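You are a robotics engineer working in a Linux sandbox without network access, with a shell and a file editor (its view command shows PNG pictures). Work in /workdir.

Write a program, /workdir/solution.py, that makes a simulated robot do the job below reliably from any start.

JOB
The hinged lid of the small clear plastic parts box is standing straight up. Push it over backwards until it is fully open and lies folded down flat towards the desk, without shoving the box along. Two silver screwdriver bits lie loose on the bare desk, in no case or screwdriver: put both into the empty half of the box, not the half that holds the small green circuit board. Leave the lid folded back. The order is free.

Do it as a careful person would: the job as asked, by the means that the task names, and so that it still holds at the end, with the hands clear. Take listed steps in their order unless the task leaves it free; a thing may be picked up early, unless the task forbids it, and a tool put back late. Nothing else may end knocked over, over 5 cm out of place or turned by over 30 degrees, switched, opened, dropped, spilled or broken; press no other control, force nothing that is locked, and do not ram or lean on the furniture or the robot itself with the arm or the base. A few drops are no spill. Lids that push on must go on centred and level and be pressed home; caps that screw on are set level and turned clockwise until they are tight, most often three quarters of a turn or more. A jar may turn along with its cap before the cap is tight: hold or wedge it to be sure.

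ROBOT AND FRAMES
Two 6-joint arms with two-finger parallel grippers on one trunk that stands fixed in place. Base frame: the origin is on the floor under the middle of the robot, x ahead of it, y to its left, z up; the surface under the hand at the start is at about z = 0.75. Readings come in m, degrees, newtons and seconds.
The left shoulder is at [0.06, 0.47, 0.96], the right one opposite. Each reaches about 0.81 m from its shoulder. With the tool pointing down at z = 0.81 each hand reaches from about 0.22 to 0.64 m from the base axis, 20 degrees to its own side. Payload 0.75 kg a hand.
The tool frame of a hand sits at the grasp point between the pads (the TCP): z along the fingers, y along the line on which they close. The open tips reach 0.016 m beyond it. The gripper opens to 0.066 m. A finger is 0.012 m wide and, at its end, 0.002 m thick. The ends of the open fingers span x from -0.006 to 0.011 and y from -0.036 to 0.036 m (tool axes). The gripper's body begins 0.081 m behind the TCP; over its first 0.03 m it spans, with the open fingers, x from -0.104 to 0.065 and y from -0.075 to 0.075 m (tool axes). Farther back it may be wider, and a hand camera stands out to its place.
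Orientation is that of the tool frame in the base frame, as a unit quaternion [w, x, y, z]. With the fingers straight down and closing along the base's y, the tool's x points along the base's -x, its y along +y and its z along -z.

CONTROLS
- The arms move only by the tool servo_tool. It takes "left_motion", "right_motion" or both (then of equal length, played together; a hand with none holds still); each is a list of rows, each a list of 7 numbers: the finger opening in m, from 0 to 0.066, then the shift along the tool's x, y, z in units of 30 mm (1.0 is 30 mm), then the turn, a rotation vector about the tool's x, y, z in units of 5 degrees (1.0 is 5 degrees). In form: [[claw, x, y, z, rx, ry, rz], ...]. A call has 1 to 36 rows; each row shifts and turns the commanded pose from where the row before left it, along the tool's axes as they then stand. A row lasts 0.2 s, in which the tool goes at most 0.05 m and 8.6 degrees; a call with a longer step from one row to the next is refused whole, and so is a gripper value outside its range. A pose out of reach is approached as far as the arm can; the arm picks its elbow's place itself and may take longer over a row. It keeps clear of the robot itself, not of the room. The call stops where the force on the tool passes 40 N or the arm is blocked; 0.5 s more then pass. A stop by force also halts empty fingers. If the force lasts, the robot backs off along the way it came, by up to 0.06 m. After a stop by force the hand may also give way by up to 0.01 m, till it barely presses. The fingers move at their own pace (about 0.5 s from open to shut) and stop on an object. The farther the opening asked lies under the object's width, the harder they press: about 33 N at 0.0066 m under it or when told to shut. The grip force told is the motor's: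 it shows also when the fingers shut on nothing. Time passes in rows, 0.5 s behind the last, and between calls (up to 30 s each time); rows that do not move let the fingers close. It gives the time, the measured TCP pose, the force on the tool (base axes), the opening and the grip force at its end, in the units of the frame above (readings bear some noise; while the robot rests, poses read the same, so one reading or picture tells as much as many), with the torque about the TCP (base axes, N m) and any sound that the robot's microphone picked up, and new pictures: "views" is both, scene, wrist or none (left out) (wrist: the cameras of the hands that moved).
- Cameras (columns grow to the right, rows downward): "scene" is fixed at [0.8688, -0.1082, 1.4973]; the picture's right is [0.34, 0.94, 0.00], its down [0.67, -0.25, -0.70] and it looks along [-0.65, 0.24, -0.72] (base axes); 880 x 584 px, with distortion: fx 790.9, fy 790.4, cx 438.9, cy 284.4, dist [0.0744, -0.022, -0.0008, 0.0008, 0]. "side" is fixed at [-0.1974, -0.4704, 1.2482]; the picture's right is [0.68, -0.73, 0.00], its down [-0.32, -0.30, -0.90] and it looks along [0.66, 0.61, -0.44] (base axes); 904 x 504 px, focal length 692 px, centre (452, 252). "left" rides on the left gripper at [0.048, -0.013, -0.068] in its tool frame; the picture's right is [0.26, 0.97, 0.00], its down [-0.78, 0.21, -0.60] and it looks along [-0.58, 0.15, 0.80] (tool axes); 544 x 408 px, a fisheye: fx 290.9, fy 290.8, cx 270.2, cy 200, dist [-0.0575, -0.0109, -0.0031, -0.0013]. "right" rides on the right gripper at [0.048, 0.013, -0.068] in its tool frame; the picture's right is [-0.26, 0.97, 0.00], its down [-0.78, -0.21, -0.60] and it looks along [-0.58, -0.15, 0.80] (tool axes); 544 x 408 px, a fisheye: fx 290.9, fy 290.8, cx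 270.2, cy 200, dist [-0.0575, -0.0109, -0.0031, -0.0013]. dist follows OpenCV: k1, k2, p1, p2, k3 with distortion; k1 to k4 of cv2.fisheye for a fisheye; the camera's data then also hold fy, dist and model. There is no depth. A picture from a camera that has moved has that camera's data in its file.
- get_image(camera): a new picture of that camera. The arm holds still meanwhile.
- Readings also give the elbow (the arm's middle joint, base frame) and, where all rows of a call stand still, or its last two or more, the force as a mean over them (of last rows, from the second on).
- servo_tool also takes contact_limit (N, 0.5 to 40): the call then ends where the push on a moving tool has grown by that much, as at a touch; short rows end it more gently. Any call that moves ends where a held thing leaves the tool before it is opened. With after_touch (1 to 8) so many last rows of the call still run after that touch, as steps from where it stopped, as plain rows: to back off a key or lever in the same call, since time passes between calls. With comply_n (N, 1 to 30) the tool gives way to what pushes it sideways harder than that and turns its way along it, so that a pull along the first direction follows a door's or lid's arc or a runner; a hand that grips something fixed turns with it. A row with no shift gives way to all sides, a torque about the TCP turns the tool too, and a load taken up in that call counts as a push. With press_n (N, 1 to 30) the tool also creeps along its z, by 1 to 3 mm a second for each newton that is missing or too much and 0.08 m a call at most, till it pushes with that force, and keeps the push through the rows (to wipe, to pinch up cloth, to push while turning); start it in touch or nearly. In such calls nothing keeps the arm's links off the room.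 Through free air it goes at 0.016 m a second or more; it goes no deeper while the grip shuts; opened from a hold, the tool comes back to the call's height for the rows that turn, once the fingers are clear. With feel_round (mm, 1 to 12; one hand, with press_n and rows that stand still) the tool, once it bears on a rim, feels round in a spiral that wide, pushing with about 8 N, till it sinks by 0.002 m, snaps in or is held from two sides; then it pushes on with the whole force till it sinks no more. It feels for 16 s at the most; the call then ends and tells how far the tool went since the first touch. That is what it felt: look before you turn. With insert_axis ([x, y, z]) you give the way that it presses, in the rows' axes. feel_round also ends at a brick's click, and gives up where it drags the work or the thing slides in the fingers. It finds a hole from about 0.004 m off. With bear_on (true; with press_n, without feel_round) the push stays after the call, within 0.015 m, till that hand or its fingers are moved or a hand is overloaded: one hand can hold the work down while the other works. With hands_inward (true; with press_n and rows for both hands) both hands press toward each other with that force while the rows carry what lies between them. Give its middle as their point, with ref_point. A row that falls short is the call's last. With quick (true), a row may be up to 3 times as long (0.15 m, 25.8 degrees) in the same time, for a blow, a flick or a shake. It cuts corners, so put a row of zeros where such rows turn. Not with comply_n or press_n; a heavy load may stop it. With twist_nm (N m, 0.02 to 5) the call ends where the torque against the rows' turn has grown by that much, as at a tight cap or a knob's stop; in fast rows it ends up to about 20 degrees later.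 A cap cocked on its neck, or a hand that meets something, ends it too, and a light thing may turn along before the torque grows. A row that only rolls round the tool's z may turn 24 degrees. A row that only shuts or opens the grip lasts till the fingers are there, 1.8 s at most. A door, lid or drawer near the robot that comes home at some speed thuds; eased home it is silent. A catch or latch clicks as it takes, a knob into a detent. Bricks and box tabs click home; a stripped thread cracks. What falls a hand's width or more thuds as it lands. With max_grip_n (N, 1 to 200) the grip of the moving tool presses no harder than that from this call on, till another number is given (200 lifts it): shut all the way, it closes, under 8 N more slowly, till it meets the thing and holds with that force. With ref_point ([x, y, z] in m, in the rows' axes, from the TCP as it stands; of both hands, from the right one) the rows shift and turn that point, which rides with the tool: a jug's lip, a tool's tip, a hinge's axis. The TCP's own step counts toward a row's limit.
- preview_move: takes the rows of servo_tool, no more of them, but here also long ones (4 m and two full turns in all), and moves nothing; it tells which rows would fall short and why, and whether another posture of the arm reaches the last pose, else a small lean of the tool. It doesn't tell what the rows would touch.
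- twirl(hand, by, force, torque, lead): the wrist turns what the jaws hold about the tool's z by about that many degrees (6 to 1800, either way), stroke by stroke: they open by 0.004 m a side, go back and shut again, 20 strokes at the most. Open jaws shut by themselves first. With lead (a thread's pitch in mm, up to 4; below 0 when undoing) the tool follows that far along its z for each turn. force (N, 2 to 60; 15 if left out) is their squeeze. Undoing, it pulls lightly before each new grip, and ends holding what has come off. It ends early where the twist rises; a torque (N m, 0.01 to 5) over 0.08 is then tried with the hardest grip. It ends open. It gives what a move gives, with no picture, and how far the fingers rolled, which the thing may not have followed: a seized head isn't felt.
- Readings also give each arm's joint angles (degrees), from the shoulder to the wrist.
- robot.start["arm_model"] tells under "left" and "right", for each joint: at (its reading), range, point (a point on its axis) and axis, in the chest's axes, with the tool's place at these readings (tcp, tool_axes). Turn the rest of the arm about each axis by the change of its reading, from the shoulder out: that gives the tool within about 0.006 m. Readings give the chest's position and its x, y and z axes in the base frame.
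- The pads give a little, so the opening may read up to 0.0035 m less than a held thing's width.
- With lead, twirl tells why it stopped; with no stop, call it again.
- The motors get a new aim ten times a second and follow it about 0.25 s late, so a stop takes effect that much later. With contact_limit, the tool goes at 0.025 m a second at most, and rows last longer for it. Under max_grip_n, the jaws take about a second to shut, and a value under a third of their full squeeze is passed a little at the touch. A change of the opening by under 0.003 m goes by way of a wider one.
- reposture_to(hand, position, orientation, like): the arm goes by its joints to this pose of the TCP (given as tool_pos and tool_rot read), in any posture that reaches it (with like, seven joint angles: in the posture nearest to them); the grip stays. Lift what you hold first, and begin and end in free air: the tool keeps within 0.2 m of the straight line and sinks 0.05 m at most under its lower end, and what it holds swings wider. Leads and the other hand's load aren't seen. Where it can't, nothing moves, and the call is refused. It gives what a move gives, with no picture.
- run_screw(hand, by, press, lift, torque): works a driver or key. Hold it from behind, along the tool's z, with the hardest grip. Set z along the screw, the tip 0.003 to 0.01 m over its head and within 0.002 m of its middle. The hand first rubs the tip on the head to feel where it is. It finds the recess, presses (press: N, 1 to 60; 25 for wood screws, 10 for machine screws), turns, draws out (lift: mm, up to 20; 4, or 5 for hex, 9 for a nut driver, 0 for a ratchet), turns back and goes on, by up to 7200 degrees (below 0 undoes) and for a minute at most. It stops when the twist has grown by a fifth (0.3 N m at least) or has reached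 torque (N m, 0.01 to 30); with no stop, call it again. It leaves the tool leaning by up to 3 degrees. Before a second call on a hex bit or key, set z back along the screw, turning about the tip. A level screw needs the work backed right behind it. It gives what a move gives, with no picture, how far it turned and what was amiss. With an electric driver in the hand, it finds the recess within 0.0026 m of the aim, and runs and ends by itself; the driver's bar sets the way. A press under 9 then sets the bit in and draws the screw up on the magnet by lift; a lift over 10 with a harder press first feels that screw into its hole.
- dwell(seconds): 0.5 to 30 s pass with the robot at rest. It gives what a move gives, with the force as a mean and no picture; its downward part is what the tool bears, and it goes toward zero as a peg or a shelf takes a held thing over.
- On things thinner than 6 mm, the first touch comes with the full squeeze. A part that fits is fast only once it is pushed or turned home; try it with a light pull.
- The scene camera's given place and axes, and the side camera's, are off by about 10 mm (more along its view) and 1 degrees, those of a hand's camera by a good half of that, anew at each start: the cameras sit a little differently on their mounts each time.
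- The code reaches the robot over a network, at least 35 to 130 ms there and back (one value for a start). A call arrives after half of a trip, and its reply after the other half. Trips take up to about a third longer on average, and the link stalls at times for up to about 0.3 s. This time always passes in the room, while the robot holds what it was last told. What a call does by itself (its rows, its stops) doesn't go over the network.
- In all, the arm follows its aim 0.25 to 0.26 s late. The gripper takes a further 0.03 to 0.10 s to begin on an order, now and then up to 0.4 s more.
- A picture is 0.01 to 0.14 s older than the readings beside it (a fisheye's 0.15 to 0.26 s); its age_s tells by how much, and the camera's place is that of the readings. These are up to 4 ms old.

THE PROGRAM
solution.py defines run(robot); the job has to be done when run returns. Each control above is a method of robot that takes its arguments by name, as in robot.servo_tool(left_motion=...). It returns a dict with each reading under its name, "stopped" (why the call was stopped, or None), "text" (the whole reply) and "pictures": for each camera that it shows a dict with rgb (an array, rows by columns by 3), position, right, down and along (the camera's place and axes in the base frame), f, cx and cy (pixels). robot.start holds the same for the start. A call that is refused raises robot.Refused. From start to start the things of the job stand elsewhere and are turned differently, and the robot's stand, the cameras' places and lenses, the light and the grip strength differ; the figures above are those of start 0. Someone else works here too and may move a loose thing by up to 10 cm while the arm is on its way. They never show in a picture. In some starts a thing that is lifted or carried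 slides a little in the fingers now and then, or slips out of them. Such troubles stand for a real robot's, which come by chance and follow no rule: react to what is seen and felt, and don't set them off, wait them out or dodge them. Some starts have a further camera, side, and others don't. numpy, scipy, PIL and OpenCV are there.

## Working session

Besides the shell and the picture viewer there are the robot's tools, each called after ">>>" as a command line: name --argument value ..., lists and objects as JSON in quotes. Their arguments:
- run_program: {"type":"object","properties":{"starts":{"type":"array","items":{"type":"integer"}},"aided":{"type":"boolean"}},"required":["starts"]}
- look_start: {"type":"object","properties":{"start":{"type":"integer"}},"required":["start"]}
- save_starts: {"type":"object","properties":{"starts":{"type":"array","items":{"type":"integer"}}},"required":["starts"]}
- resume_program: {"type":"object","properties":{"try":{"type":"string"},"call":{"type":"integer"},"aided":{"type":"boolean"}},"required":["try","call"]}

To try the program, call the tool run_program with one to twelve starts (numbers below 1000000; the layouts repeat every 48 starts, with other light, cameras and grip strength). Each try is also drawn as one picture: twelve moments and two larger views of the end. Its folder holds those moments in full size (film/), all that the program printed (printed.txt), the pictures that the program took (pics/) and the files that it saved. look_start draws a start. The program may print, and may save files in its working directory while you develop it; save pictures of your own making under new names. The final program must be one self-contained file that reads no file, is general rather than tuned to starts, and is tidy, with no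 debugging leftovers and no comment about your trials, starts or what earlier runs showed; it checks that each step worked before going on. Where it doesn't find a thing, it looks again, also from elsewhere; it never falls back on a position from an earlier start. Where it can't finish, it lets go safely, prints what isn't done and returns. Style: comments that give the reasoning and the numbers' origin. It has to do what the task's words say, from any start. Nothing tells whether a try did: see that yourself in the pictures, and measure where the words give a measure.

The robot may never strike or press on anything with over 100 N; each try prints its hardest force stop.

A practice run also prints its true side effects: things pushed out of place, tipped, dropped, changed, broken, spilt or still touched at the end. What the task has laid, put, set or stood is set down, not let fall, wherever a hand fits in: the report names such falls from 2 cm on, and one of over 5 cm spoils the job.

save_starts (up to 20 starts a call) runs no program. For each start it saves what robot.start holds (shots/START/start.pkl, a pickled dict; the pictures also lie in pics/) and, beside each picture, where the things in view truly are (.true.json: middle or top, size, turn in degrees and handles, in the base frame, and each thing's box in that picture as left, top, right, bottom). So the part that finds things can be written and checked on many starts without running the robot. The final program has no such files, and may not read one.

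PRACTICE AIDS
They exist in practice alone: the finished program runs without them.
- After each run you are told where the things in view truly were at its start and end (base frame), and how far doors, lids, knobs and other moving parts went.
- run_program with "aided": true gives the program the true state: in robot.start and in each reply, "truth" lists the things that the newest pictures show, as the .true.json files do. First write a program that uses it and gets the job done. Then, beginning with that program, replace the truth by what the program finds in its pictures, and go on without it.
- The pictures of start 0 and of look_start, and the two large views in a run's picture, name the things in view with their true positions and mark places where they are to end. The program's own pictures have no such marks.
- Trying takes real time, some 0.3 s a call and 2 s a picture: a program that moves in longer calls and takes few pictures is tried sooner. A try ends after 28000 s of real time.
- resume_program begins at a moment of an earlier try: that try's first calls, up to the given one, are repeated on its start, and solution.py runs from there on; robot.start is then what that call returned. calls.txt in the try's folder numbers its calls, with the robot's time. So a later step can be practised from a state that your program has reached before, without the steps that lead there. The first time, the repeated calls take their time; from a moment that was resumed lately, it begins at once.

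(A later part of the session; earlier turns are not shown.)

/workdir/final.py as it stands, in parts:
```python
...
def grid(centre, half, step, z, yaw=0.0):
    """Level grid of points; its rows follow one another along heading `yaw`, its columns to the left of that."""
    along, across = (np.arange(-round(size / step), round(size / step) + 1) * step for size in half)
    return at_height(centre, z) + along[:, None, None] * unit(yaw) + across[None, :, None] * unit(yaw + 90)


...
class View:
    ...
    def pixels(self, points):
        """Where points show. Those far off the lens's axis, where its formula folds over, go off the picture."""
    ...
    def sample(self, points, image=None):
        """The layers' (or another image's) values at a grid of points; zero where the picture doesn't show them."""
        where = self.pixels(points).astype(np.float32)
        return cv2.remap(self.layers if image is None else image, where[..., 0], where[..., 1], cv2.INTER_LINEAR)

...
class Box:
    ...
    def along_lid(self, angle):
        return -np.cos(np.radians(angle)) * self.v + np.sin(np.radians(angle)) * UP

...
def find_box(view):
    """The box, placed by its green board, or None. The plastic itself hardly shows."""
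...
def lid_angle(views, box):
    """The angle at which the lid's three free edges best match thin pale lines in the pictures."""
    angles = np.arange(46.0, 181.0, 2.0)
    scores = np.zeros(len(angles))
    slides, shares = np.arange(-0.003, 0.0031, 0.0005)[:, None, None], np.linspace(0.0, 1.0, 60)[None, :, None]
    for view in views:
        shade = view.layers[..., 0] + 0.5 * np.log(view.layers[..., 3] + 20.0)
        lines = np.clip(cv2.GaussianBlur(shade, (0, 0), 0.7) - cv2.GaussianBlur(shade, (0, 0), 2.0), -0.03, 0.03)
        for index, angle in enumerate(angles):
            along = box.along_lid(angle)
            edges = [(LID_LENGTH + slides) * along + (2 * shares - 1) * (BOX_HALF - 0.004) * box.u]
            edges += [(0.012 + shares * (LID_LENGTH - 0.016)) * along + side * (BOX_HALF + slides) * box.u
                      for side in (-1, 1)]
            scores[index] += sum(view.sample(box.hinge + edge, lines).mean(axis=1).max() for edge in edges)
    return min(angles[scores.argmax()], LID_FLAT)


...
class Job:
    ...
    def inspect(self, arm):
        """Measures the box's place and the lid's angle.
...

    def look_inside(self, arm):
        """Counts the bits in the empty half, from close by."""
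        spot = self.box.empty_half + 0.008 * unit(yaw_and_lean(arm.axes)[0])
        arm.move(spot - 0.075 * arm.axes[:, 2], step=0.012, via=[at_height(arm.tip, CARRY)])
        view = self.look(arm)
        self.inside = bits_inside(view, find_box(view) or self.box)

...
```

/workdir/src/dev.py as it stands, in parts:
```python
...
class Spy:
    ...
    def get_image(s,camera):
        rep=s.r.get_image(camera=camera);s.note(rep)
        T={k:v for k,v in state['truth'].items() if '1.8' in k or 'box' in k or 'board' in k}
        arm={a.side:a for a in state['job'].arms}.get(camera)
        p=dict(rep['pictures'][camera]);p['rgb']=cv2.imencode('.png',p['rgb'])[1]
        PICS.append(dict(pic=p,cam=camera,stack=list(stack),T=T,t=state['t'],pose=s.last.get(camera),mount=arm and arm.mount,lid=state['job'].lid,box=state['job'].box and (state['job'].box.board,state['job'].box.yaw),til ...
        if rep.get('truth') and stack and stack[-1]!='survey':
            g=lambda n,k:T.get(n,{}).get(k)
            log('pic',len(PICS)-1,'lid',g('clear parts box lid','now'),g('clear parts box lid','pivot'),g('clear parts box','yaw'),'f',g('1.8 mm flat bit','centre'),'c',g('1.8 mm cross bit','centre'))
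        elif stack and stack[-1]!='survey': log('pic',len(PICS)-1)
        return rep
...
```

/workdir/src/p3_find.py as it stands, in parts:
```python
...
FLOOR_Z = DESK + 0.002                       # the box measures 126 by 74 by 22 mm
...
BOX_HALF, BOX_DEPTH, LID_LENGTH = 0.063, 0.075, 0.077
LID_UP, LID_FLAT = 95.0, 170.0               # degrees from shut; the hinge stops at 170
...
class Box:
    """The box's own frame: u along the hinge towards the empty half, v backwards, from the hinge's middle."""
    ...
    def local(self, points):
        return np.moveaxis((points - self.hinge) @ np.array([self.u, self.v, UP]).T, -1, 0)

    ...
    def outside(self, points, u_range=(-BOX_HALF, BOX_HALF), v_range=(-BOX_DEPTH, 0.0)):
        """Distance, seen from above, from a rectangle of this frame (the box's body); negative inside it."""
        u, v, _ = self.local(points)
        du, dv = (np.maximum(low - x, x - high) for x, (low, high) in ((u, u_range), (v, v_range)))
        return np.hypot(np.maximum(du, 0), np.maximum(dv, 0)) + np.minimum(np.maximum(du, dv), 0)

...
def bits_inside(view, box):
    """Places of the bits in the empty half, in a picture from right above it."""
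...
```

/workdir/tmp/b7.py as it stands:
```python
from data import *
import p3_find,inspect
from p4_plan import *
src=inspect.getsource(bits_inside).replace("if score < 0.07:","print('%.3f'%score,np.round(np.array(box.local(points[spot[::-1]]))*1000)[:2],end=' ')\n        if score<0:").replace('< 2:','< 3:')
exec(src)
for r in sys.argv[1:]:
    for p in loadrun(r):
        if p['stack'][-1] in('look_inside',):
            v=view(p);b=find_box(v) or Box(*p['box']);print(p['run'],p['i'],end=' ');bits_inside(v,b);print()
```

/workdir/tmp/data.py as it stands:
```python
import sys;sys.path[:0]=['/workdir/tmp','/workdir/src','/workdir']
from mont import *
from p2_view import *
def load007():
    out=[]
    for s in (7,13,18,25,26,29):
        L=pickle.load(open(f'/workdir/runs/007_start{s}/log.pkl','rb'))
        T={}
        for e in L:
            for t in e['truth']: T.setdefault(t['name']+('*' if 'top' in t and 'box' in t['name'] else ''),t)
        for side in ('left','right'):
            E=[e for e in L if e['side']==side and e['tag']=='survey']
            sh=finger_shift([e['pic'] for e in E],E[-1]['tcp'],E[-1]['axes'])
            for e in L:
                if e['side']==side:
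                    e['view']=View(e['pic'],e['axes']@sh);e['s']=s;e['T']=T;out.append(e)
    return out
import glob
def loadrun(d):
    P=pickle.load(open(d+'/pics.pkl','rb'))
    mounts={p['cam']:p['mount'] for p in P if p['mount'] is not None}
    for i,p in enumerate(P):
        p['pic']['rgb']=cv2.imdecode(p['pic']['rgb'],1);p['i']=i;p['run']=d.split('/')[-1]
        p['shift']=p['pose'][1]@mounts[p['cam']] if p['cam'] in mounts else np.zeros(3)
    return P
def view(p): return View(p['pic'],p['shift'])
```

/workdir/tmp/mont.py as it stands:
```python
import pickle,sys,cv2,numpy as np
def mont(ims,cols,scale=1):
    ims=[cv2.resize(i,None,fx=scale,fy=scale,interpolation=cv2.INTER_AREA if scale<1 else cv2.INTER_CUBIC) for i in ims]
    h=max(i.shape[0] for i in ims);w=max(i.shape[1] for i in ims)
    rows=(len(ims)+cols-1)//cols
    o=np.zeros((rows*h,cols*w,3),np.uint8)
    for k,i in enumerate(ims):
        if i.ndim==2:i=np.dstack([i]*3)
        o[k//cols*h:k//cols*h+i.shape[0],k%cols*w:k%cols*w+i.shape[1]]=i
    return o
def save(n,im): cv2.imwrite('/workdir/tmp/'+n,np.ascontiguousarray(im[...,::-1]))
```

```bash
cd /workdir; f(){ sed -n "$2" runs/016_start$1/dev.txt | sed 's/ \[[^]]*0.773\] [-0-9.]* / /; s/ c \[.*//' | cut -c1-120; }; f 104 '119,123p;202,236p'; echo; f 107 '68,112p'; echo; f 107 '364,397p'; f 107 '209,357p' | grep -E '<inspect|_lid  |best_pose'
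```

```text
 130.6  > fetch  Bit([0.5000 -0.2600] ax25 q1.00)
 133.3   . r [0.5015 -0.2612 0.8879] w0.0661 g0 [15.8, 8.5, 0.2]  
 133.3   > bits_near  right [0.5000 -0.2600 0.7520] 0.130
 133.3    pic 34 lid 164.8 f [0.508, -0.251, 0.752]
 133.3   < bits_near []
 241.0   > pick  right Bit([0.5085 -0.2537] ax-157 q0.02)
 241.0    < plan_grasp Pose([0.5085 -0.2537 0.7500] yaw-7 lean[ 4. -9.] c9.2)
 243.4    . r [0.5087 -0.2527 0.8851] w0.0299 g0 [-6.9, -4.2, 1.5]  
 245.4    . r [0.5082 -0.2524 0.8257] w0.0299 g0 [1.4, 0.9, 5.8]  
 245.4    > bits_near  right [0.5085 -0.2537 0.7520] 0.025
 245.4     pic 60 lid 165.1 f [0.508, -0.251, 0.752]
 245.4    < bits_near []
 247.0    . r [0.5091 -0.2527 0.7961] w0.0299 g0 [1.7, 1.3, 4.6]  
 247.0    pic 61 lid 165.1 f [0.508, -0.251, 0.752]
 247.0    < trace_bit [Bit([0.5127 -0.2546] ax-157 q0.91), 1.127]
 248.5    . r [0.5132 -0.2576 0.7705] w0.0299 g0 [-13.4, -6.4, 4.3]  
 248.5    pic 62 lid 165.1 f [0.508, -0.251, 0.752]
 248.5    < trace_bit [Bit([0.5125 -0.2547] ax-157 q0.91), 1.470]
 248.5    > straddle  right Bit([0.5125 -0.2547] ax-157 q0.91) Pose([0.5085 -0.2537 0.7500] yaw-7 lean[ 4. -9.] c9.2) 0.
 250.7     . r [0.5072 -0.2566 0.7580] w0.0260 g0 [1.1, 0.4, 5.9]  
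 250.7     > lower right 0.742
 251.7      . r [0.5072 -0.2560 0.7557] w0.0258 g0 [1.6, 0.4, 6.5]  
 252.6      . r [0.5073 -0.2559 0.7554] w0.0257 g0 [-0.7, -0.7, 8.0]  
 253.6      . r [0.5075 -0.2558 0.7553] w0.0257 g0 [-3.3, -1.4, 9.6]  
 253.6     pic 63 lid 165.1 f [0.508, -0.251, 0.752]
 253.6     < trace_bit [Bit([0.5106 -0.2541] ax-157 q0.91), 1.845]
 254.8    . r [0.5074 -0.2543 0.7551] w0.0072 g0 [-6.7, -2.4, 9.3]  
 254.8    > lower right 0.753
 255.8     . r [0.5075 -0.2542 0.7550] w0.0073 g0 [-4.5, -1.7, 11.8]  
 256.7     . r [0.5078 -0.2541 0.7550] w0.0073 g0 [-6.5, -2.5, 15.3]  
 258.1    . r [0.5086 -0.2548 0.7550] w0.0037 g2 [-8.8, -4.2, 14.5]  
 259.8    . r [0.5079 -0.2547 0.7883] w0.0024 g0 [1.1, -0.2, -8.8]  
 261.0    . r [0.5085 -0.2544 0.7900] w0.0115 g0 [6.4, 2.5, -7.4]  
 261.0   ! pick Trouble('the fingers missed the bit')
 261.0  > fetch  Bit([0.5085 -0.2537] ax-157 q0.02)
 263.6   . r [0.5080 -0.2544 0.8834] w0.0115 g0 [0.0, 0.4, -9.4]  
 265.7   . r [0.5095 -0.2546 0.8870] w0.0660 g0 [3.4, 1.9, -5.0]  
 265.7   > bits_near  right [0.5085 -0.2537 0.7520] 0.130
 265.7    pic 64 lid 165.1 f [0.507, -0.254, 0.752]
 265.7   < bits_near []

  83.8   > pick  right Bit([0.4021 -0.1810] ax-150 q0.16)
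  83.8    < plan_grasp Pose([0.4021 -0.1810 0.7500] yaw180 lean[-0.  0.] c13.5)
  88.0    . r [0.4008 -0.1820 0.8828] w0.0300 g0 [13.8, 12.6, -2.3]  
  89.8    . r [0.4029 -0.1799 0.8287] w0.0300 g0 [1.2, 3.3, 5.2]  
  89.8    > bits_near  right [0.4021 -0.1810 0.7520] 0.025
  89.8     pic 28 lid 59.0 f [0.399, -0.177, 0.752]
  89.8    < bits_near [Bit([0.4054 -0.1783] ax-148 q0.07)]
  91.4    . r [0.4045 -0.1805 0.7937] w0.0300 g0 [-1.5, -0.3, 5.8]  
  91.4    pic 29 lid 59.0 f [0.399, -0.177, 0.752]
  91.4    < trace_bit [Bit([0.4007 -0.1816] ax-148 q0.82), -0.606]
  92.8    . r [0.4024 -0.1806 0.7727] w0.0300 g0 [2.9, 2.8, 5.8]  
  92.8    pic 30 lid 59.0 f [0.399, -0.177, 0.752]
  92.8    < trace_bit [Bit([0.3998 -0.1821] ax-148 q0.89), -0.614]
  92.8    > straddle  right Bit([0.3998 -0.1821] ax-148 q0.89) Pose([0.4021 -0.1810 0.7500] yaw180 lean[-0.  0.] c13.5) 
  95.1     . r [0.4041 -0.1779 0.7575] w0.0259 g0 [-5.3, -5.1, 4.9]  
  95.1     > lower right 0.742
  96.0      . r [0.4041 -0.1780 0.7560] w0.0259 g0 [-7.5, -6.6, 5.3]  
  97.0      . r [0.4042 -0.1779 0.7552] w0.0259 g0 [-7.7, -6.9, 8.0]  
  97.0     pic 31 lid 59.0 f [0.399, -0.177, 0.752]
  97.0     < trace_bit [Bit([0.4061 -0.1806] ax-151 q0.76), 0.030]
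  98.4     . r [0.4023 -0.1792 0.7611] w0.0259 g0 [-1.7, -0.5, -9.7]  
 100.7     . r [0.4103 -0.1780 0.7614] w0.0259 g0 [2.4, 2.9, 5.3]  
 100.7     > lower right 0.742
 101.7      . r [0.4105 -0.1793 0.7598] w0.0259 g0 [0.2, 1.7, 5.3]  
 102.6      . r [0.4103 -0.1792 0.7580] w0.0259 g0 [-0.3, 0.2, 6.0]  
 103.5      . r [0.4103 -0.1792 0.7554] w0.0259 g0 [-0.1, 1.9, 7.8]  
 104.5      . r [0.4104 -0.1792 0.7554] w0.0259 g0 [-0.7, 0.4, 12.4]  
 104.5     pic 32 lid 59.0 f [0.399, -0.177, 0.752]
 104.5     < trace_bit [Bit([0.4025 -0.1832] ax-151 q0.84), -1.781]
 105.9     . r [0.4105 -0.1808 0.7622] w0.0259 g0 [3.4, 2.8, -9.4]  
 108.1     . r [0.4049 -0.1808 0.7612] w0.0259 g0 [2.7, 1.6, 6.5]  
 108.1     > lower right 0.742
 109.0      . r [0.4046 -0.1809 0.7590] w0.0259 g0 [3.2, 1.8, 5.8]  
 110.0      . r [0.4043 -0.1809 0.7568] w0.0259 g0 [3.0, 1.5, 6.0]  
 110.9      . r [0.4041 -0.1813 0.7551] w0.0259 g0 [1.3, -0.4, 10.0]  
 111.8      . r [0.4043 -0.1814 0.7551] w0.0259 g0 [-2.4, -2.7, 11.1]  
 111.8     pic 33 lid 59.0 f [0.399, -0.177, 0.752]
 111.8     < trace_bit [Bit([0.4017 -0.1834] ax-148 q0.85), -0.747]
 113.0    . r [0.4044 -0.1814 0.7551] w0.0081 g0 [-1.7, 0.7, 14.4]  
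 113.0    > lower right 0.753
 114.0     . r [0.4044 -0.1813 0.7551] w0.0081 g0 [-5.4, -4.6, 15.0]  
 114.9     . r [0.4045 -0.1813 0.7551] w0.0081 g0 [-4.1, -0.7, 19.5]  
 116.3    . r [0.4046 -0.1812 0.7551] w0.0017 g0 [-3.4, 1.0, 19.6]  
 118.1    . r [0.4048 -0.1813 0.7553] w0.0122 g0 [0.6, 0.8, 0.9]  
 118.1   ! pick Trouble('the fingers missed the bit')

 321.5   > pick  right Bit([0.4970 -0.2042] ax-150 q0.17)
 321.5    < plan_grasp Pose([0.4970 -0.2042 0.7500] yaw15 lean[ 2. -8.] c7.6)
 323.3    . r [0.4952 -0.2041 0.8852] w0.0300 g0 [-11.9, -9.1, 0.4]  
 325.2    . r [0.4956 -0.2045 0.8250] w0.0300 g0 [1.8, 0.8, 5.4]  
 325.2    > bits_near  right [0.4970 -0.2042 0.7520] 0.025
 325.2     pic 79 lid 170.0 f [0.492, -0.203, 0.752]
 325.2    < bits_near [Bit([0.4944 -0.2076] ax-151 q0.16)]
 326.9    . r [0.4948 -0.2082 0.7956] w0.0300 g0 [2.9, 3.0, 6.0]  
 326.9    pic 80 lid 170.0 f [0.492, -0.203, 0.752]
 326.9    < trace_bit [Bit([0.4927 -0.2088] ax-151 q0.88), -2.050]
 328.3    . r [0.4945 -0.2088 0.7730] w0.0300 g0 [2.3, 2.4, 5.9]  
 328.3    pic 81 lid 170.0 f [0.492, -0.203, 0.752]
 328.3    < trace_bit [Bit([0.4931 -0.2080] ax-151 q0.89), -2.171]
 328.3    > straddle  right Bit([0.4931 -0.2080] ax-151 q0.89) Pose([0.4970 -0.2042 0.7500] yaw15 lean[ 2. -8.] c7.6) -0
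 330.5     . r [0.4969 -0.2068 0.7565] w0.0229 g0 [-14.7, -11.0, 4.9]  
 330.5     > lower right 0.742
 331.4      . r [0.4975 -0.2064 0.7561] w0.0229 g0 [-13.1, -9.2, 5.8]  
 332.4      . r [0.4980 -0.2059 0.7556] w0.0225 g0 [-14.6, -10.3, 9.8]  
 332.4     pic 82 lid 170.0 f [0.492, -0.203, 0.752]
 332.4     < trace_bit [Bit([0.4910 -0.2072] ax-151 q0.74), -1.034]
 333.6    . r [0.4984 -0.2048 0.7547] w0.0074 g0 [-12.2, -8.1, 8.2]  
 333.6    > lower right 0.753
 334.6     . r [0.4985 -0.2047 0.7545] w0.0072 g0 [-14.0, -9.9, 10.1]  
 335.5     . r [0.4986 -0.2046 0.7544] w0.0071 g0 [-14.2, -9.0, 10.4]  
 336.4     . r [0.4988 -0.2045 0.7542] w0.0070 g0 [-16.5, -11.2, 13.5]  
 337.6    . r [0.4991 -0.2036 0.7538] w0.0028 g0 [-15.2, -9.0, 13.2]  
 339.6    . r [0.4998 -0.2054 0.7547] w0.0114 g0 [-6.5, -5.0, 2.3]  
 339.6   ! pick Trouble('the fingers missed the bit')
 339.6  > fetch  Bit([0.4970 -0.2042] ax-150 q0.17)
 342.7   . r [0.4991 -0.2063 0.8797] w0.0118 g0 [-0.2, -0.7, -10.0]  
 344.2   . r [0.4968 -0.2039 0.8863] w0.0662 g0 [20.7, 13.3, 0.3]  
 344.2   > bits_near  right [0.4970 -0.2042 0.7520] 0.130
 344.2    pic 83 lid 170.0 f [0.496, -0.207, 0.752]
 344.2   < bits_near []
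 188.1   > raise_lid  right
 188.1     < best_pose Pose([0.4076 -0.0905 0.8440] yaw18 lean[0. 0.] c0.0)
 206.4   <inspect Box([0.4031 -0.0899] 108) lid 96.0 tilt [-0.8 -2.9]
 206.4   > bit_behind_lid  right
 219.6   <inspect Box([0.4030 -0.0894] 108) lid 96.0 tilt [-0.5 -3.1]
 219.6   > fold_lid  right
 219.6     < best_pose Pose([0.3500 -0.1071 0.7911] yaw18 lean[-14.   5.] c17.7)
 237.4   <inspect Box([0.4055 -0.0891] 108) lid 56.0 tilt [-1.1 -3.8]
 237.4   > bit_behind_lid  right
 250.5   <inspect Box([0.4038 -0.0893] 108) lid 54.0 tilt [-0.8 -3.5]
 250.5   > raise_lid  right
 250.5     < best_pose Pose([0.4067 -0.0884 0.8440] yaw18 lean[0. 0.] c0.0)
 264.0   <inspect Box([0.4034 -0.0891] 108) lid 48.0 tilt [-0.7 -3.2]
 264.0   > bit_behind_lid  right
 277.3   <inspect Box([0.4051 -0.0875] 108) lid 56.0 tilt [-0.7 -4.2]
 277.3   > raise_lid  right
 277.3     < best_pose Pose([0.4080 -0.0865 0.8440] yaw18 lean[0. 0.] c0.0)
 290.9   <inspect Box([0.4023 -0.0914] 108) lid 46.0 tilt [-0.9 -2.3]
 290.9   > bit_behind_lid  right
 304.1   <inspect Box([0.4016 -0.0912] 108) lid 168.0 tilt [-0.7 -2.4]
 304.1   > fold_lid  right
 304.1     < best_pose Pose([0.3485 -0.1089 0.7911] yaw18 lean[-17.   4.] c19.9)
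```

```bash
cd /workdir/tmp; cat > b1.py <<'E'
from data import *
P=loadrun('/workdir/runs/016_start104');Q=loadrun('/workdir/runs/016_start107')
save('a.png',mont([p['pic']['rgb'] for p in (P[34],P[60],P[63],Q[28],Q[79],Q[82],Q[83],Q[49],Q[50])],3))
print([ (p['i'],p['stack'][-1],p['T']['clear parts box lid']['now']) for p in Q[46:78]])
E
python b1.py; cd ..; for d in runs/014* runs/016*; do awk -v d=$d '/> straddle/{pose=$0; sub(/.*Pose/,"",pose)} /\. [lr] /{ if($0~/w0.00[1-5]/ && prev~/w0.00[6-9]/ && pose!=""){split(prev,a,/[][]/);split(a[2],b," "); n=split($0,c,"] "); split(c[2],e," "); print substr(d,6),b[3],e[1],e[2],substr(pose,24,32); pose=""} prev=$0}' $d/dev.txt; done
```

```text
[(46, 'bits_near', 59.0), (47, 'bits_near', 59.0), (48, 'inspect', 59.0), (49, 'inspect', 59.0), (50, 'inspect', 96.8), (51, 'inspect', 96.8), (52, 'bits_near', 96.8), (53, 'bits_near', 96.8), (54, 'bits_near', 96.8), (55, 'inspect', 96.8), (56, 'inspect', 96.8), (57, 'inspect', 169.1), (58, 'inspect', 169.1), (59, 'bits_near', 169.1), (60, 'bits_near', 169.1), (61, 'bits_near', 169.1), (62, 'inspect', 169.1), (63, 'inspect', 169.1), (64, 'inspect', 169.1), (65, 'inspect', 169.1), (66, 'bits_near', 169.1), (67, 'bits_near', 169.1), (68, 'bits_near', 169.1), (69, 'inspect', 169.1), (70, 'inspect', 169.1), (71, 'inspect', 169.1), (72, 'inspect', 169.1), (73, 'bits_near', 169.1), (74, 'bits_near', 169.1), (75, 'bits_near', 169.1), (76, 'inspect', 169.1), (77, 'inspect', 169.1)]
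014_start29 0.7518 w0.0039 g7 ] yaw43 lean[-11. -10.] c5.1) -0
014_start29 0.7525 w0.0040 g9  yaw74 lean[ 6. -7.] c21.4) -0.0
014_start29 0.7568 w0.0038 g6 ] yaw83 lean[-10.  16.] c33.6) -
014_start37 0.7497 w0.0039 g8 ] yaw43 lean[-3.  3.] c12.1) -0.
014_start37 0.7476 w0.0037 g4 ] yaw-109 lean[-1. 11.] c4.4) 0.
014_start37 0.7497 w0.0040 g7  yaw-95 lean[-4.  0.] c1.3) -0.0
014_start37 0.7627 w0.0032 g0 ] yaw-165 lean[-1.  4.] c3.4) 0.
014_start37 0.7645 w0.0034 g4 ] yaw14 lean[5. 1.] c3.8) 0.004
014_start37 0.7564 w0.0033 g3  yaw-151 lean[29. 21.] c20.1) 0.
014_start7 0.7523 w0.0040 g4 ] yaw-156 lean[-1. -9.] c9.2) -0
014_start7 0.7503 w0.0042 g6  yaw-107 lean[-5. -4.] c3.2) -0.
016_start100 0.7499 w0.0041 g7 ] yaw46 lean[-13.  -2.] c13.0) -
016_start100 0.7497 w0.0039 g8 ] yaw22 lean[-3. -6.] c5.8) -0.0
016_start100 0.7508 w0.0042 g7  yaw89 lean[-4.  0.] c4.1) -0.00
016_start101 0.7518 w0.0036 g7 ] yaw-105 lean[-9. -3.] c12.9) -
016_start104 0.7493 w0.0040 g8 ] yaw-118 lean[-7.  4.] c11.8) -
016_start104 0.7479 w0.0039 g7  yaw-99 lean[  6. -11.] c24.1) -
016_start104 0.7550 w0.0037 g2 ] yaw-7 lean[ 4. -9.] c9.2) 0.00
016_start105 0.7515 w0.0041 g5 ] yaw-104 lean[-4.  1.] c11.3) -
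016_start105 0.7511 w0.0043 g5 ] yaw45 lean[6. 1.] c7.5) 0.004
016_start105 0.7509 w0.0042 g5  yaw89 lean[-4.  0.] c4.5) -0.00
016_start106 0.7506 w0.0038 g5 ] yaw12 lean[-9. -6.] c9.6) -0.0
016_start106 0.7502 w0.0042 g7 ] yaw32 lean[ 2. -3.] c5.9) -0.0
016_start107 0.7551 w0.0017 g0 ] yaw180 lean[-0.  0.] c13.5) -0
016_start107 0.7510 w0.0041 g6 ] yaw60 lean[-3.  2.] c12.5) -0.
016_start107 0.7542 w0.0028 g0 ] yaw15 lean[ 2. -8.] c7.6) -0.0
016_start107 0.7508 w0.0041 g8  yaw116 lean[4. 2.] c41.0) -0.00
016_start126 0.7497 w0.0037 g7 ] yaw28 lean[-11. -11.] c4.4) -0
016_start126 0.7514 w0.0042 g8  yaw88 lean[0. 0.] c3.6) -0.004
016_start126 0.7514 w0.0041 g6 ] yaw80 lean[-7.  6.] c9.2) -0.0
016_start134 0.7502 w0.0035 g6 ] yaw26 lean[-3. -6.] c8.5) -0.0
016_start134 0.7491 w0.0039 g6  yaw-107 lean[-5. -4.] c3.9) -0.
016_start134 0.7537 w0.0036 g6 ] yaw-170 lean[-11.   6.] c33.3)
```

View /workdir/tmp/a.png

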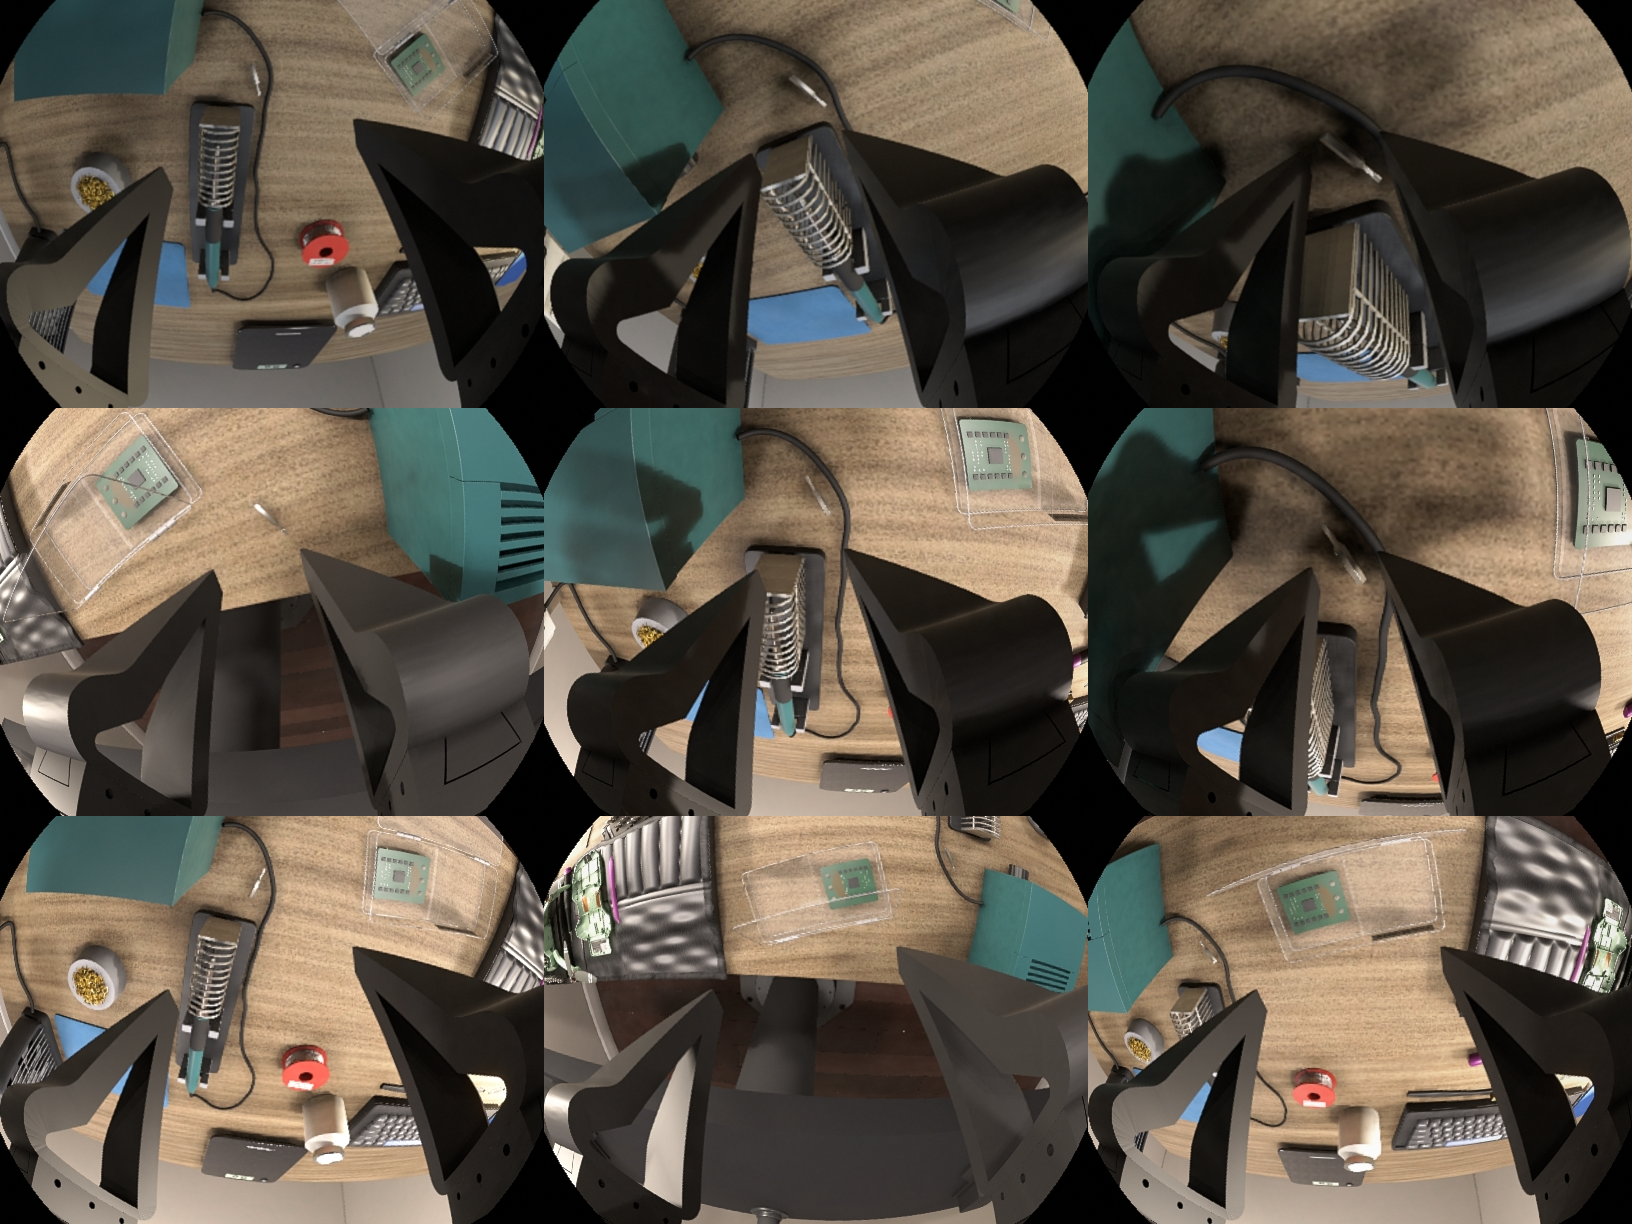

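```bash
cd /workdir
for d in runs/014* runs/016*; do awk -v d=$d '/> fold_lid/{f=1} f&&/best_pose/{p=$0; sub(/.*yaw/,"yaw",p)} f&&/> lower/{l=$NF} f&&/ \. [lr] /&&l{split($0,a,/[][]/);split(a[2],b," "); if(!done)z=b[3]} f&&/> open_lid/{done=1} f&&/pic .* lid/{for(i=1;i<NF;i++)if($i=="lid")t=$(i+1)} f&&/<inspect/{m=$0; sub(/.*lid/,"",m); print substr(d,6),p,l,z,"true",t,"meas",m; f=0;done=0;l=""}' $d/dev.txt; done
cd tmp; cat > b10.py <<'E'
from data import *
from p4_plan import *
import inspect
src=inspect.getsource(lid_angle).replace("return min(angles[scores.argmax()], LID_FLAT)","return angles,scores")
exec(src)
Q=loadrun('/workdir/runs/016_start107')
ims=[]
for i in (57,58):
    p=Q[i];v=view(p);b=find_box(v);a,s=lid_angle([v],b);print(np.round(s[::3]*1000).astype(int))
    im=cv2.resize(p['pic']['rgb'],None,fx=1.5,fy=1.5)
    for ang,col in ((170,(255,0,0)),(52,(0,0,255))):
        for sd in (-1,1):
            c=v.pixels(b.hinge+LID_LENGTH*b.along_lid(ang)+sd*BOX_HALF*b.u)*1.5;cv2.circle(im,tuple(c.astype(int)),3,col,1)
    ims.append(im)
save('a.png',mont(ims,2))
E
python b10.py
```

```text
014_start29 yaw90 lean[ 3. 18.] c32.8) 0.785 0.7848 true 170.0 meas  170.0 tilt [-4.3  1.2]
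014_start37 yaw-96 lean[ 0. -0.] c0.0) 0.783 0.7831 true 170.0 meas  170.0 tilt [-0.6 -3.7]
014_start7 yaw78 lean[1. 3.] c0.6) 0.783 0.7833 true 170.0 meas  170.0 tilt [-7.2  1.2]
016_start100 yaw50 lean[-13.   3.] c119.3) 0.784 0.7902 true 162.6 meas  164.0 tilt [3.4 0.2]
016_start100 yaw50 lean[-13.   3.] c119.3) 0.784 0.7895 true 164.9 meas  170.0 tilt [ 3.5 -0.2]
016_start104 yaw56 lean[-2.  2.] c0.2) 0.783 0.7890 true 164.8 meas  166.0 tilt [ 4.2 -2.6]
016_start105 yaw79 lean[0. 0.] c0.0) 0.783 0.7896 true 166.2 meas  48.0 tilt [-1. -1.]
016_start106 yaw-73 lean[0. 0.] c0.0) 0.783 0.7833 true 170.0 meas  170.0 tilt [-2.9  1.4]
016_start107 yaw18 lean[-14.   5.] c17.7) 0.784 0.7883 true 169.1 meas  56.0 tilt [-1.1 -3.8]
016_start126 yaw27 lean[16. 15.] c12.8) 0.785 0.7840 true 170.0 meas  170.0 tilt [-0.8  3.2]
016_start134 yaw81 lean[0. 3.] c0.7) 0.783 0.7833 true 170.0 meas  170.0 tilt [-4.4  1.6]
[25 26 25 12  9  7  9  8 12  8  9 10 10  8  6  7  5  4  2 12 24 24 16]
[21  7 15 12  2  6 11  3 11  7  9  8  6  5  5  0 -2 -1  7 18 20 20 19]
```

View /workdir/tmp/a.png

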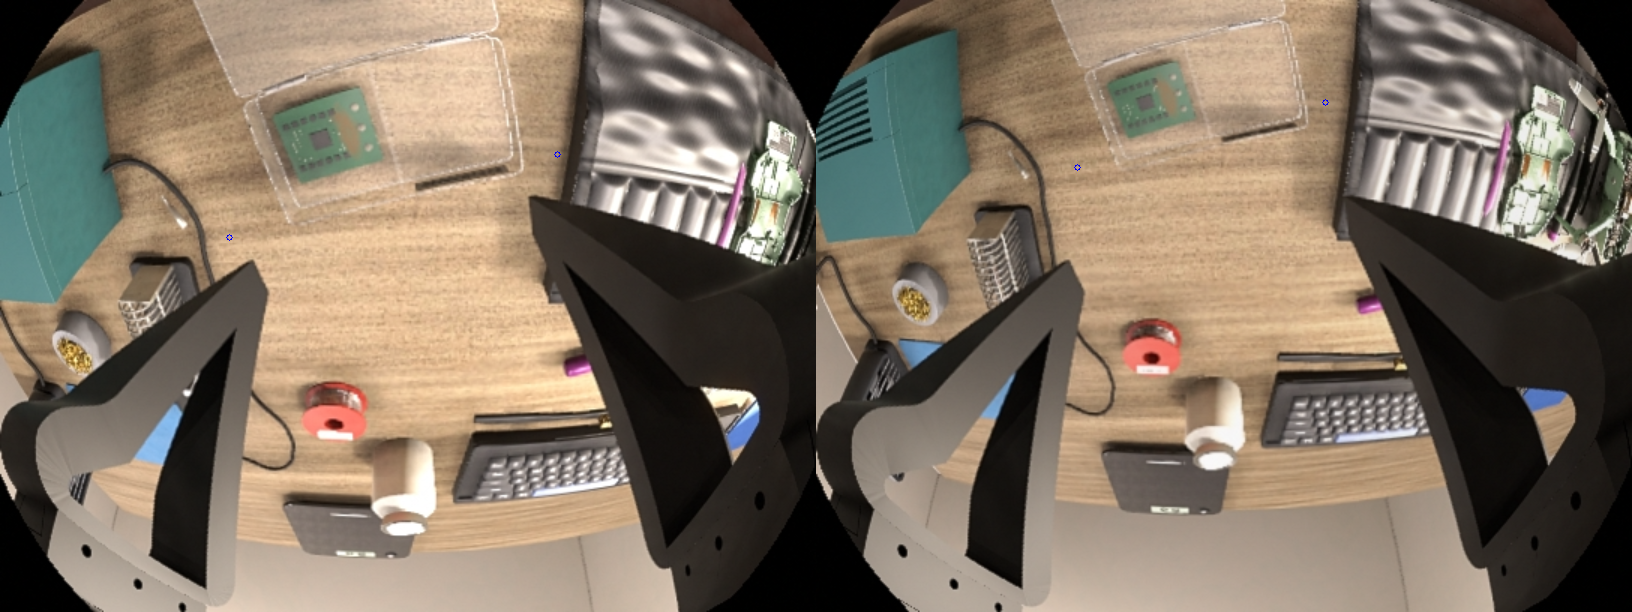

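```bash
cd /workdir; for s in 100 104 105 107; do sed -n '/> fold_lid/,/> inspect/p' runs/016_start$s/dev.txt | grep -E ' \. |lower' | head -8 | cut -c1-100; echo; done; cd tmp; python b7.py ../runs/016*
```

```text
 166.3     . r [0.2869 -0.1062 0.8856] w0.0000 g26 [1.4, 1.6, 5.6]  
 168.3     . r [0.2889 -0.1102 0.8319] w0.0000 g26 [2.1, 3.7, 6.1]  
 172.9     . r [0.2300 -0.1752 0.7924] w0.0000 g27 [6.7, 8.7, -2.9]  
 172.9    > lower right 0.784
 173.9     . r [0.2302 -0.1750 0.7923] w0.0000 g26 [5.6, 7.0, -1.2]  
 174.9     . r [0.2300 -0.1746 0.7918] w0.0000 g26 [3.4, 4.7, 0.7]  
 175.8     . r [0.2304 -0.1742 0.7912] w0.0000 g26 [3.5, 3.6, 2.7]  
 176.8     . r [0.2309 -0.1732 0.7909] w0.0000 g26 [1.8, 0.9, 4.0]  

 114.1     . r [0.4376 -0.1018 0.8878] w0.0000 g24 [2.5, 2.9, 6.3]  
 116.0     . r [0.4364 -0.1030 0.8302] w0.0000 g24 [2.3, 3.2, 5.5]  
 120.6     . r [0.3847 -0.1789 0.7889] w0.0000 g24 [12.8, 11.5, -4.9]  
 120.6    > lower right 0.783
 121.5     . r [0.3849 -0.1788 0.7890] w0.0000 g24 [10.1, 9.4, -4.8]  
 122.5     . r [0.3858 -0.1782 0.7889] w0.0000 g24 [9.7, 9.1, -2.4]  
 123.4     . r [0.3862 -0.1779 0.7888] w0.0000 g24 [6.8, 6.3, -1.8]  
 124.4     . r [0.3870 -0.1773 0.7890] w0.0000 g24 [6.1, 5.1, -0.6]  

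 181.7     . r [0.3403 -0.0494 0.8874] w0.0001 g16 [2.0, 3.9, 6.0]  
 183.8     . r [0.3405 -0.0490 0.8308] w0.0001 g17 [2.9, 2.4, 4.9]  
 188.5     . r [0.3240 -0.1364 0.7900] w0.0001 g17 [7.7, 11.7, -3.4]  
 188.5    > lower right 0.783
 189.6     . r [0.3241 -0.1364 0.7900] w0.0001 g18 [6.2, 8.2, -4.0]  
 190.6     . r [0.3245 -0.1355 0.7902] w0.0001 g18 [5.7, 6.8, -2.2]  
 191.7     . r [0.3256 -0.1346 0.7902] w0.0001 g17 [6.8, 8.0, -0.4]  
 192.7     . r [0.3258 -0.1343 0.7896] w0.0001 g17 [6.3, 7.8, 1.0]  

 221.3     . r [0.4312 -0.0781 0.8862] w0.0000 g21 [-13.5, -10.9, -0.5]  
 223.2     . r [0.4322 -0.0799 0.8316] w0.0000 g21 [-9.5, -9.0, 2.7]  
 227.6     . r [0.3505 -0.1094 0.7883] w0.0000 g22 [15.5, 14.6, -6.5]  
 227.6    > lower right 0.784
 228.5     . r [0.3505 -0.1088 0.7884] w0.0000 g22 [12.9, 11.9, -4.7]  
 229.5     . r [0.3506 -0.1076 0.7883] w0.0000 g21 [10.5, 9.7, -3.8]  
 230.4     . r [0.3511 -0.1070 0.7883] w0.0000 g22 [5.6, 6.4, -1.2]  
 231.3     . r [0.3517 -0.1063 0.7883] w0.0000 g21 [4.0, 4.2, -1.0]  

016_start100 63 
016_start100 70 
016_start104 42 
016_start105 66 
016_start105 73 
016_start106 55 
016_start106 65 
016_start107 90 
016_start126 31 
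016_start126 45 
016_start134 31 
016_start134 43 
```

```bash
cd /workdir/tmp; cat > b7.py <<'E'
from data import *
import p3_find,inspect,re
from p4_plan import *
src=re.sub(r"if score < 0\.\d+:","print('%.3f'%score,np.round(np.array(box.local(points[spot[::-1]]))*1000)[:2],end=' ')\n        if score<0:",inspect.getsource(bits_inside)).replace('< 2:','< 3:')
exec(src)
ims=[]
for r in sys.argv[1:]:
    for p in loadrun(r):
        if p['stack'][-1] in('look_inside',):
            v=view(p);b=find_box(v);print(p['run'],p['i'],b is not None,end=' ');b=b or Box(*p['box']);bits_inside(v,b)
            T=p['T'];L=T['clear parts box lid'];tb=Box(np.zeros(3),T['clear parts box']['yaw']);tb.hinge=np.array(L['pivot'])
            print('| true',[np.round(np.array(tb.local(np.array(T[n]['centre'])))*1000)[:2].tolist() for n in ('1.8 mm flat bit','1.8 mm cross bit') if n in T and tb.outside(np.array(T[n]['centre']))<0.01])
            pts=grid(b.empty_half,(0.04,0.045),0.0005,FLOOR_Z+0.002,b.yaw);g=v.sample(pts)[...,0]
            ims+=[v.sample(pts,v.rgb).astype(np.uint8),np.clip((g-np.median(g))*600+100,0,255).astype(np.uint8)]
save('a.png',mont(ims,8))
E
python b7.py ../runs/016*
```

```text
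016_start100 63 True 0.152 [ 27. -40.] 0.090 [ 19. -75.] 0.050 [ 50. -75.] | true [[28.0, -35.0]]
016_start100 70 True 0.129 [ 25. -40.] 0.072 [ 56. -48.] 0.039 [ 39. -75.] | true [[26.0, -34.0], [58.0, -42.0]]
016_start104 42 True 0.154 [ 19. -37.] 0.073 [39. -3.] 0.054 [  2. -17.] | true [[20.0, -31.0]]
016_start105 66 True 0.114 [ 29. -54.] 0.077 [41. -3.] 0.048 [ 10. -74.] | true [[30.0, -52.0]]
016_start105 73 True 0.124 [ 28. -49.] 0.123 [ 37. -46.] 0.089 [50. -3.] | true [[28.0, -52.0], [37.0, -43.0]]
016_start106 55 True 0.111 [ 62. -60.] 0.060 [ 26. -29.] 0.050 [ 62. -66.] | true [[26.0, -26.0]]
016_start106 65 True 0.093 [ 54. -69.] 0.092 [ 27. -25.] 0.080 [ 18. -28.] | true [[27.0, -26.0], [17.0, -26.0]]
016_start107 90 True 0.153 [ 17. -51.] 0.105 [ 35. -12.] 0.027 [ 61. -10.] | true [[18.0, -49.0]]
016_start126 31 True 0.102 [ 33. -47.] 0.058 [38. -5.] 0.043 [26. -3.] | true [[33.0, -47.0]]
016_start126 45 True 0.156 [ 19. -32.] 0.109 [ 35. -47.] 0.058 [42. -6.] | true [[36.0, -47.0], [18.0, -30.0]]
016_start134 31 True 0.142 [ 37. -45.] 0.076 [19. -3.] 0.061 [11. -3.] | true [[37.0, -47.0]]
016_start134 43 True 0.155 [ 30. -37.] 0.104 [21. -3.] 0.077 [27. -3.] | true [[45.0, -47.0], [30.0, -38.0]]
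```

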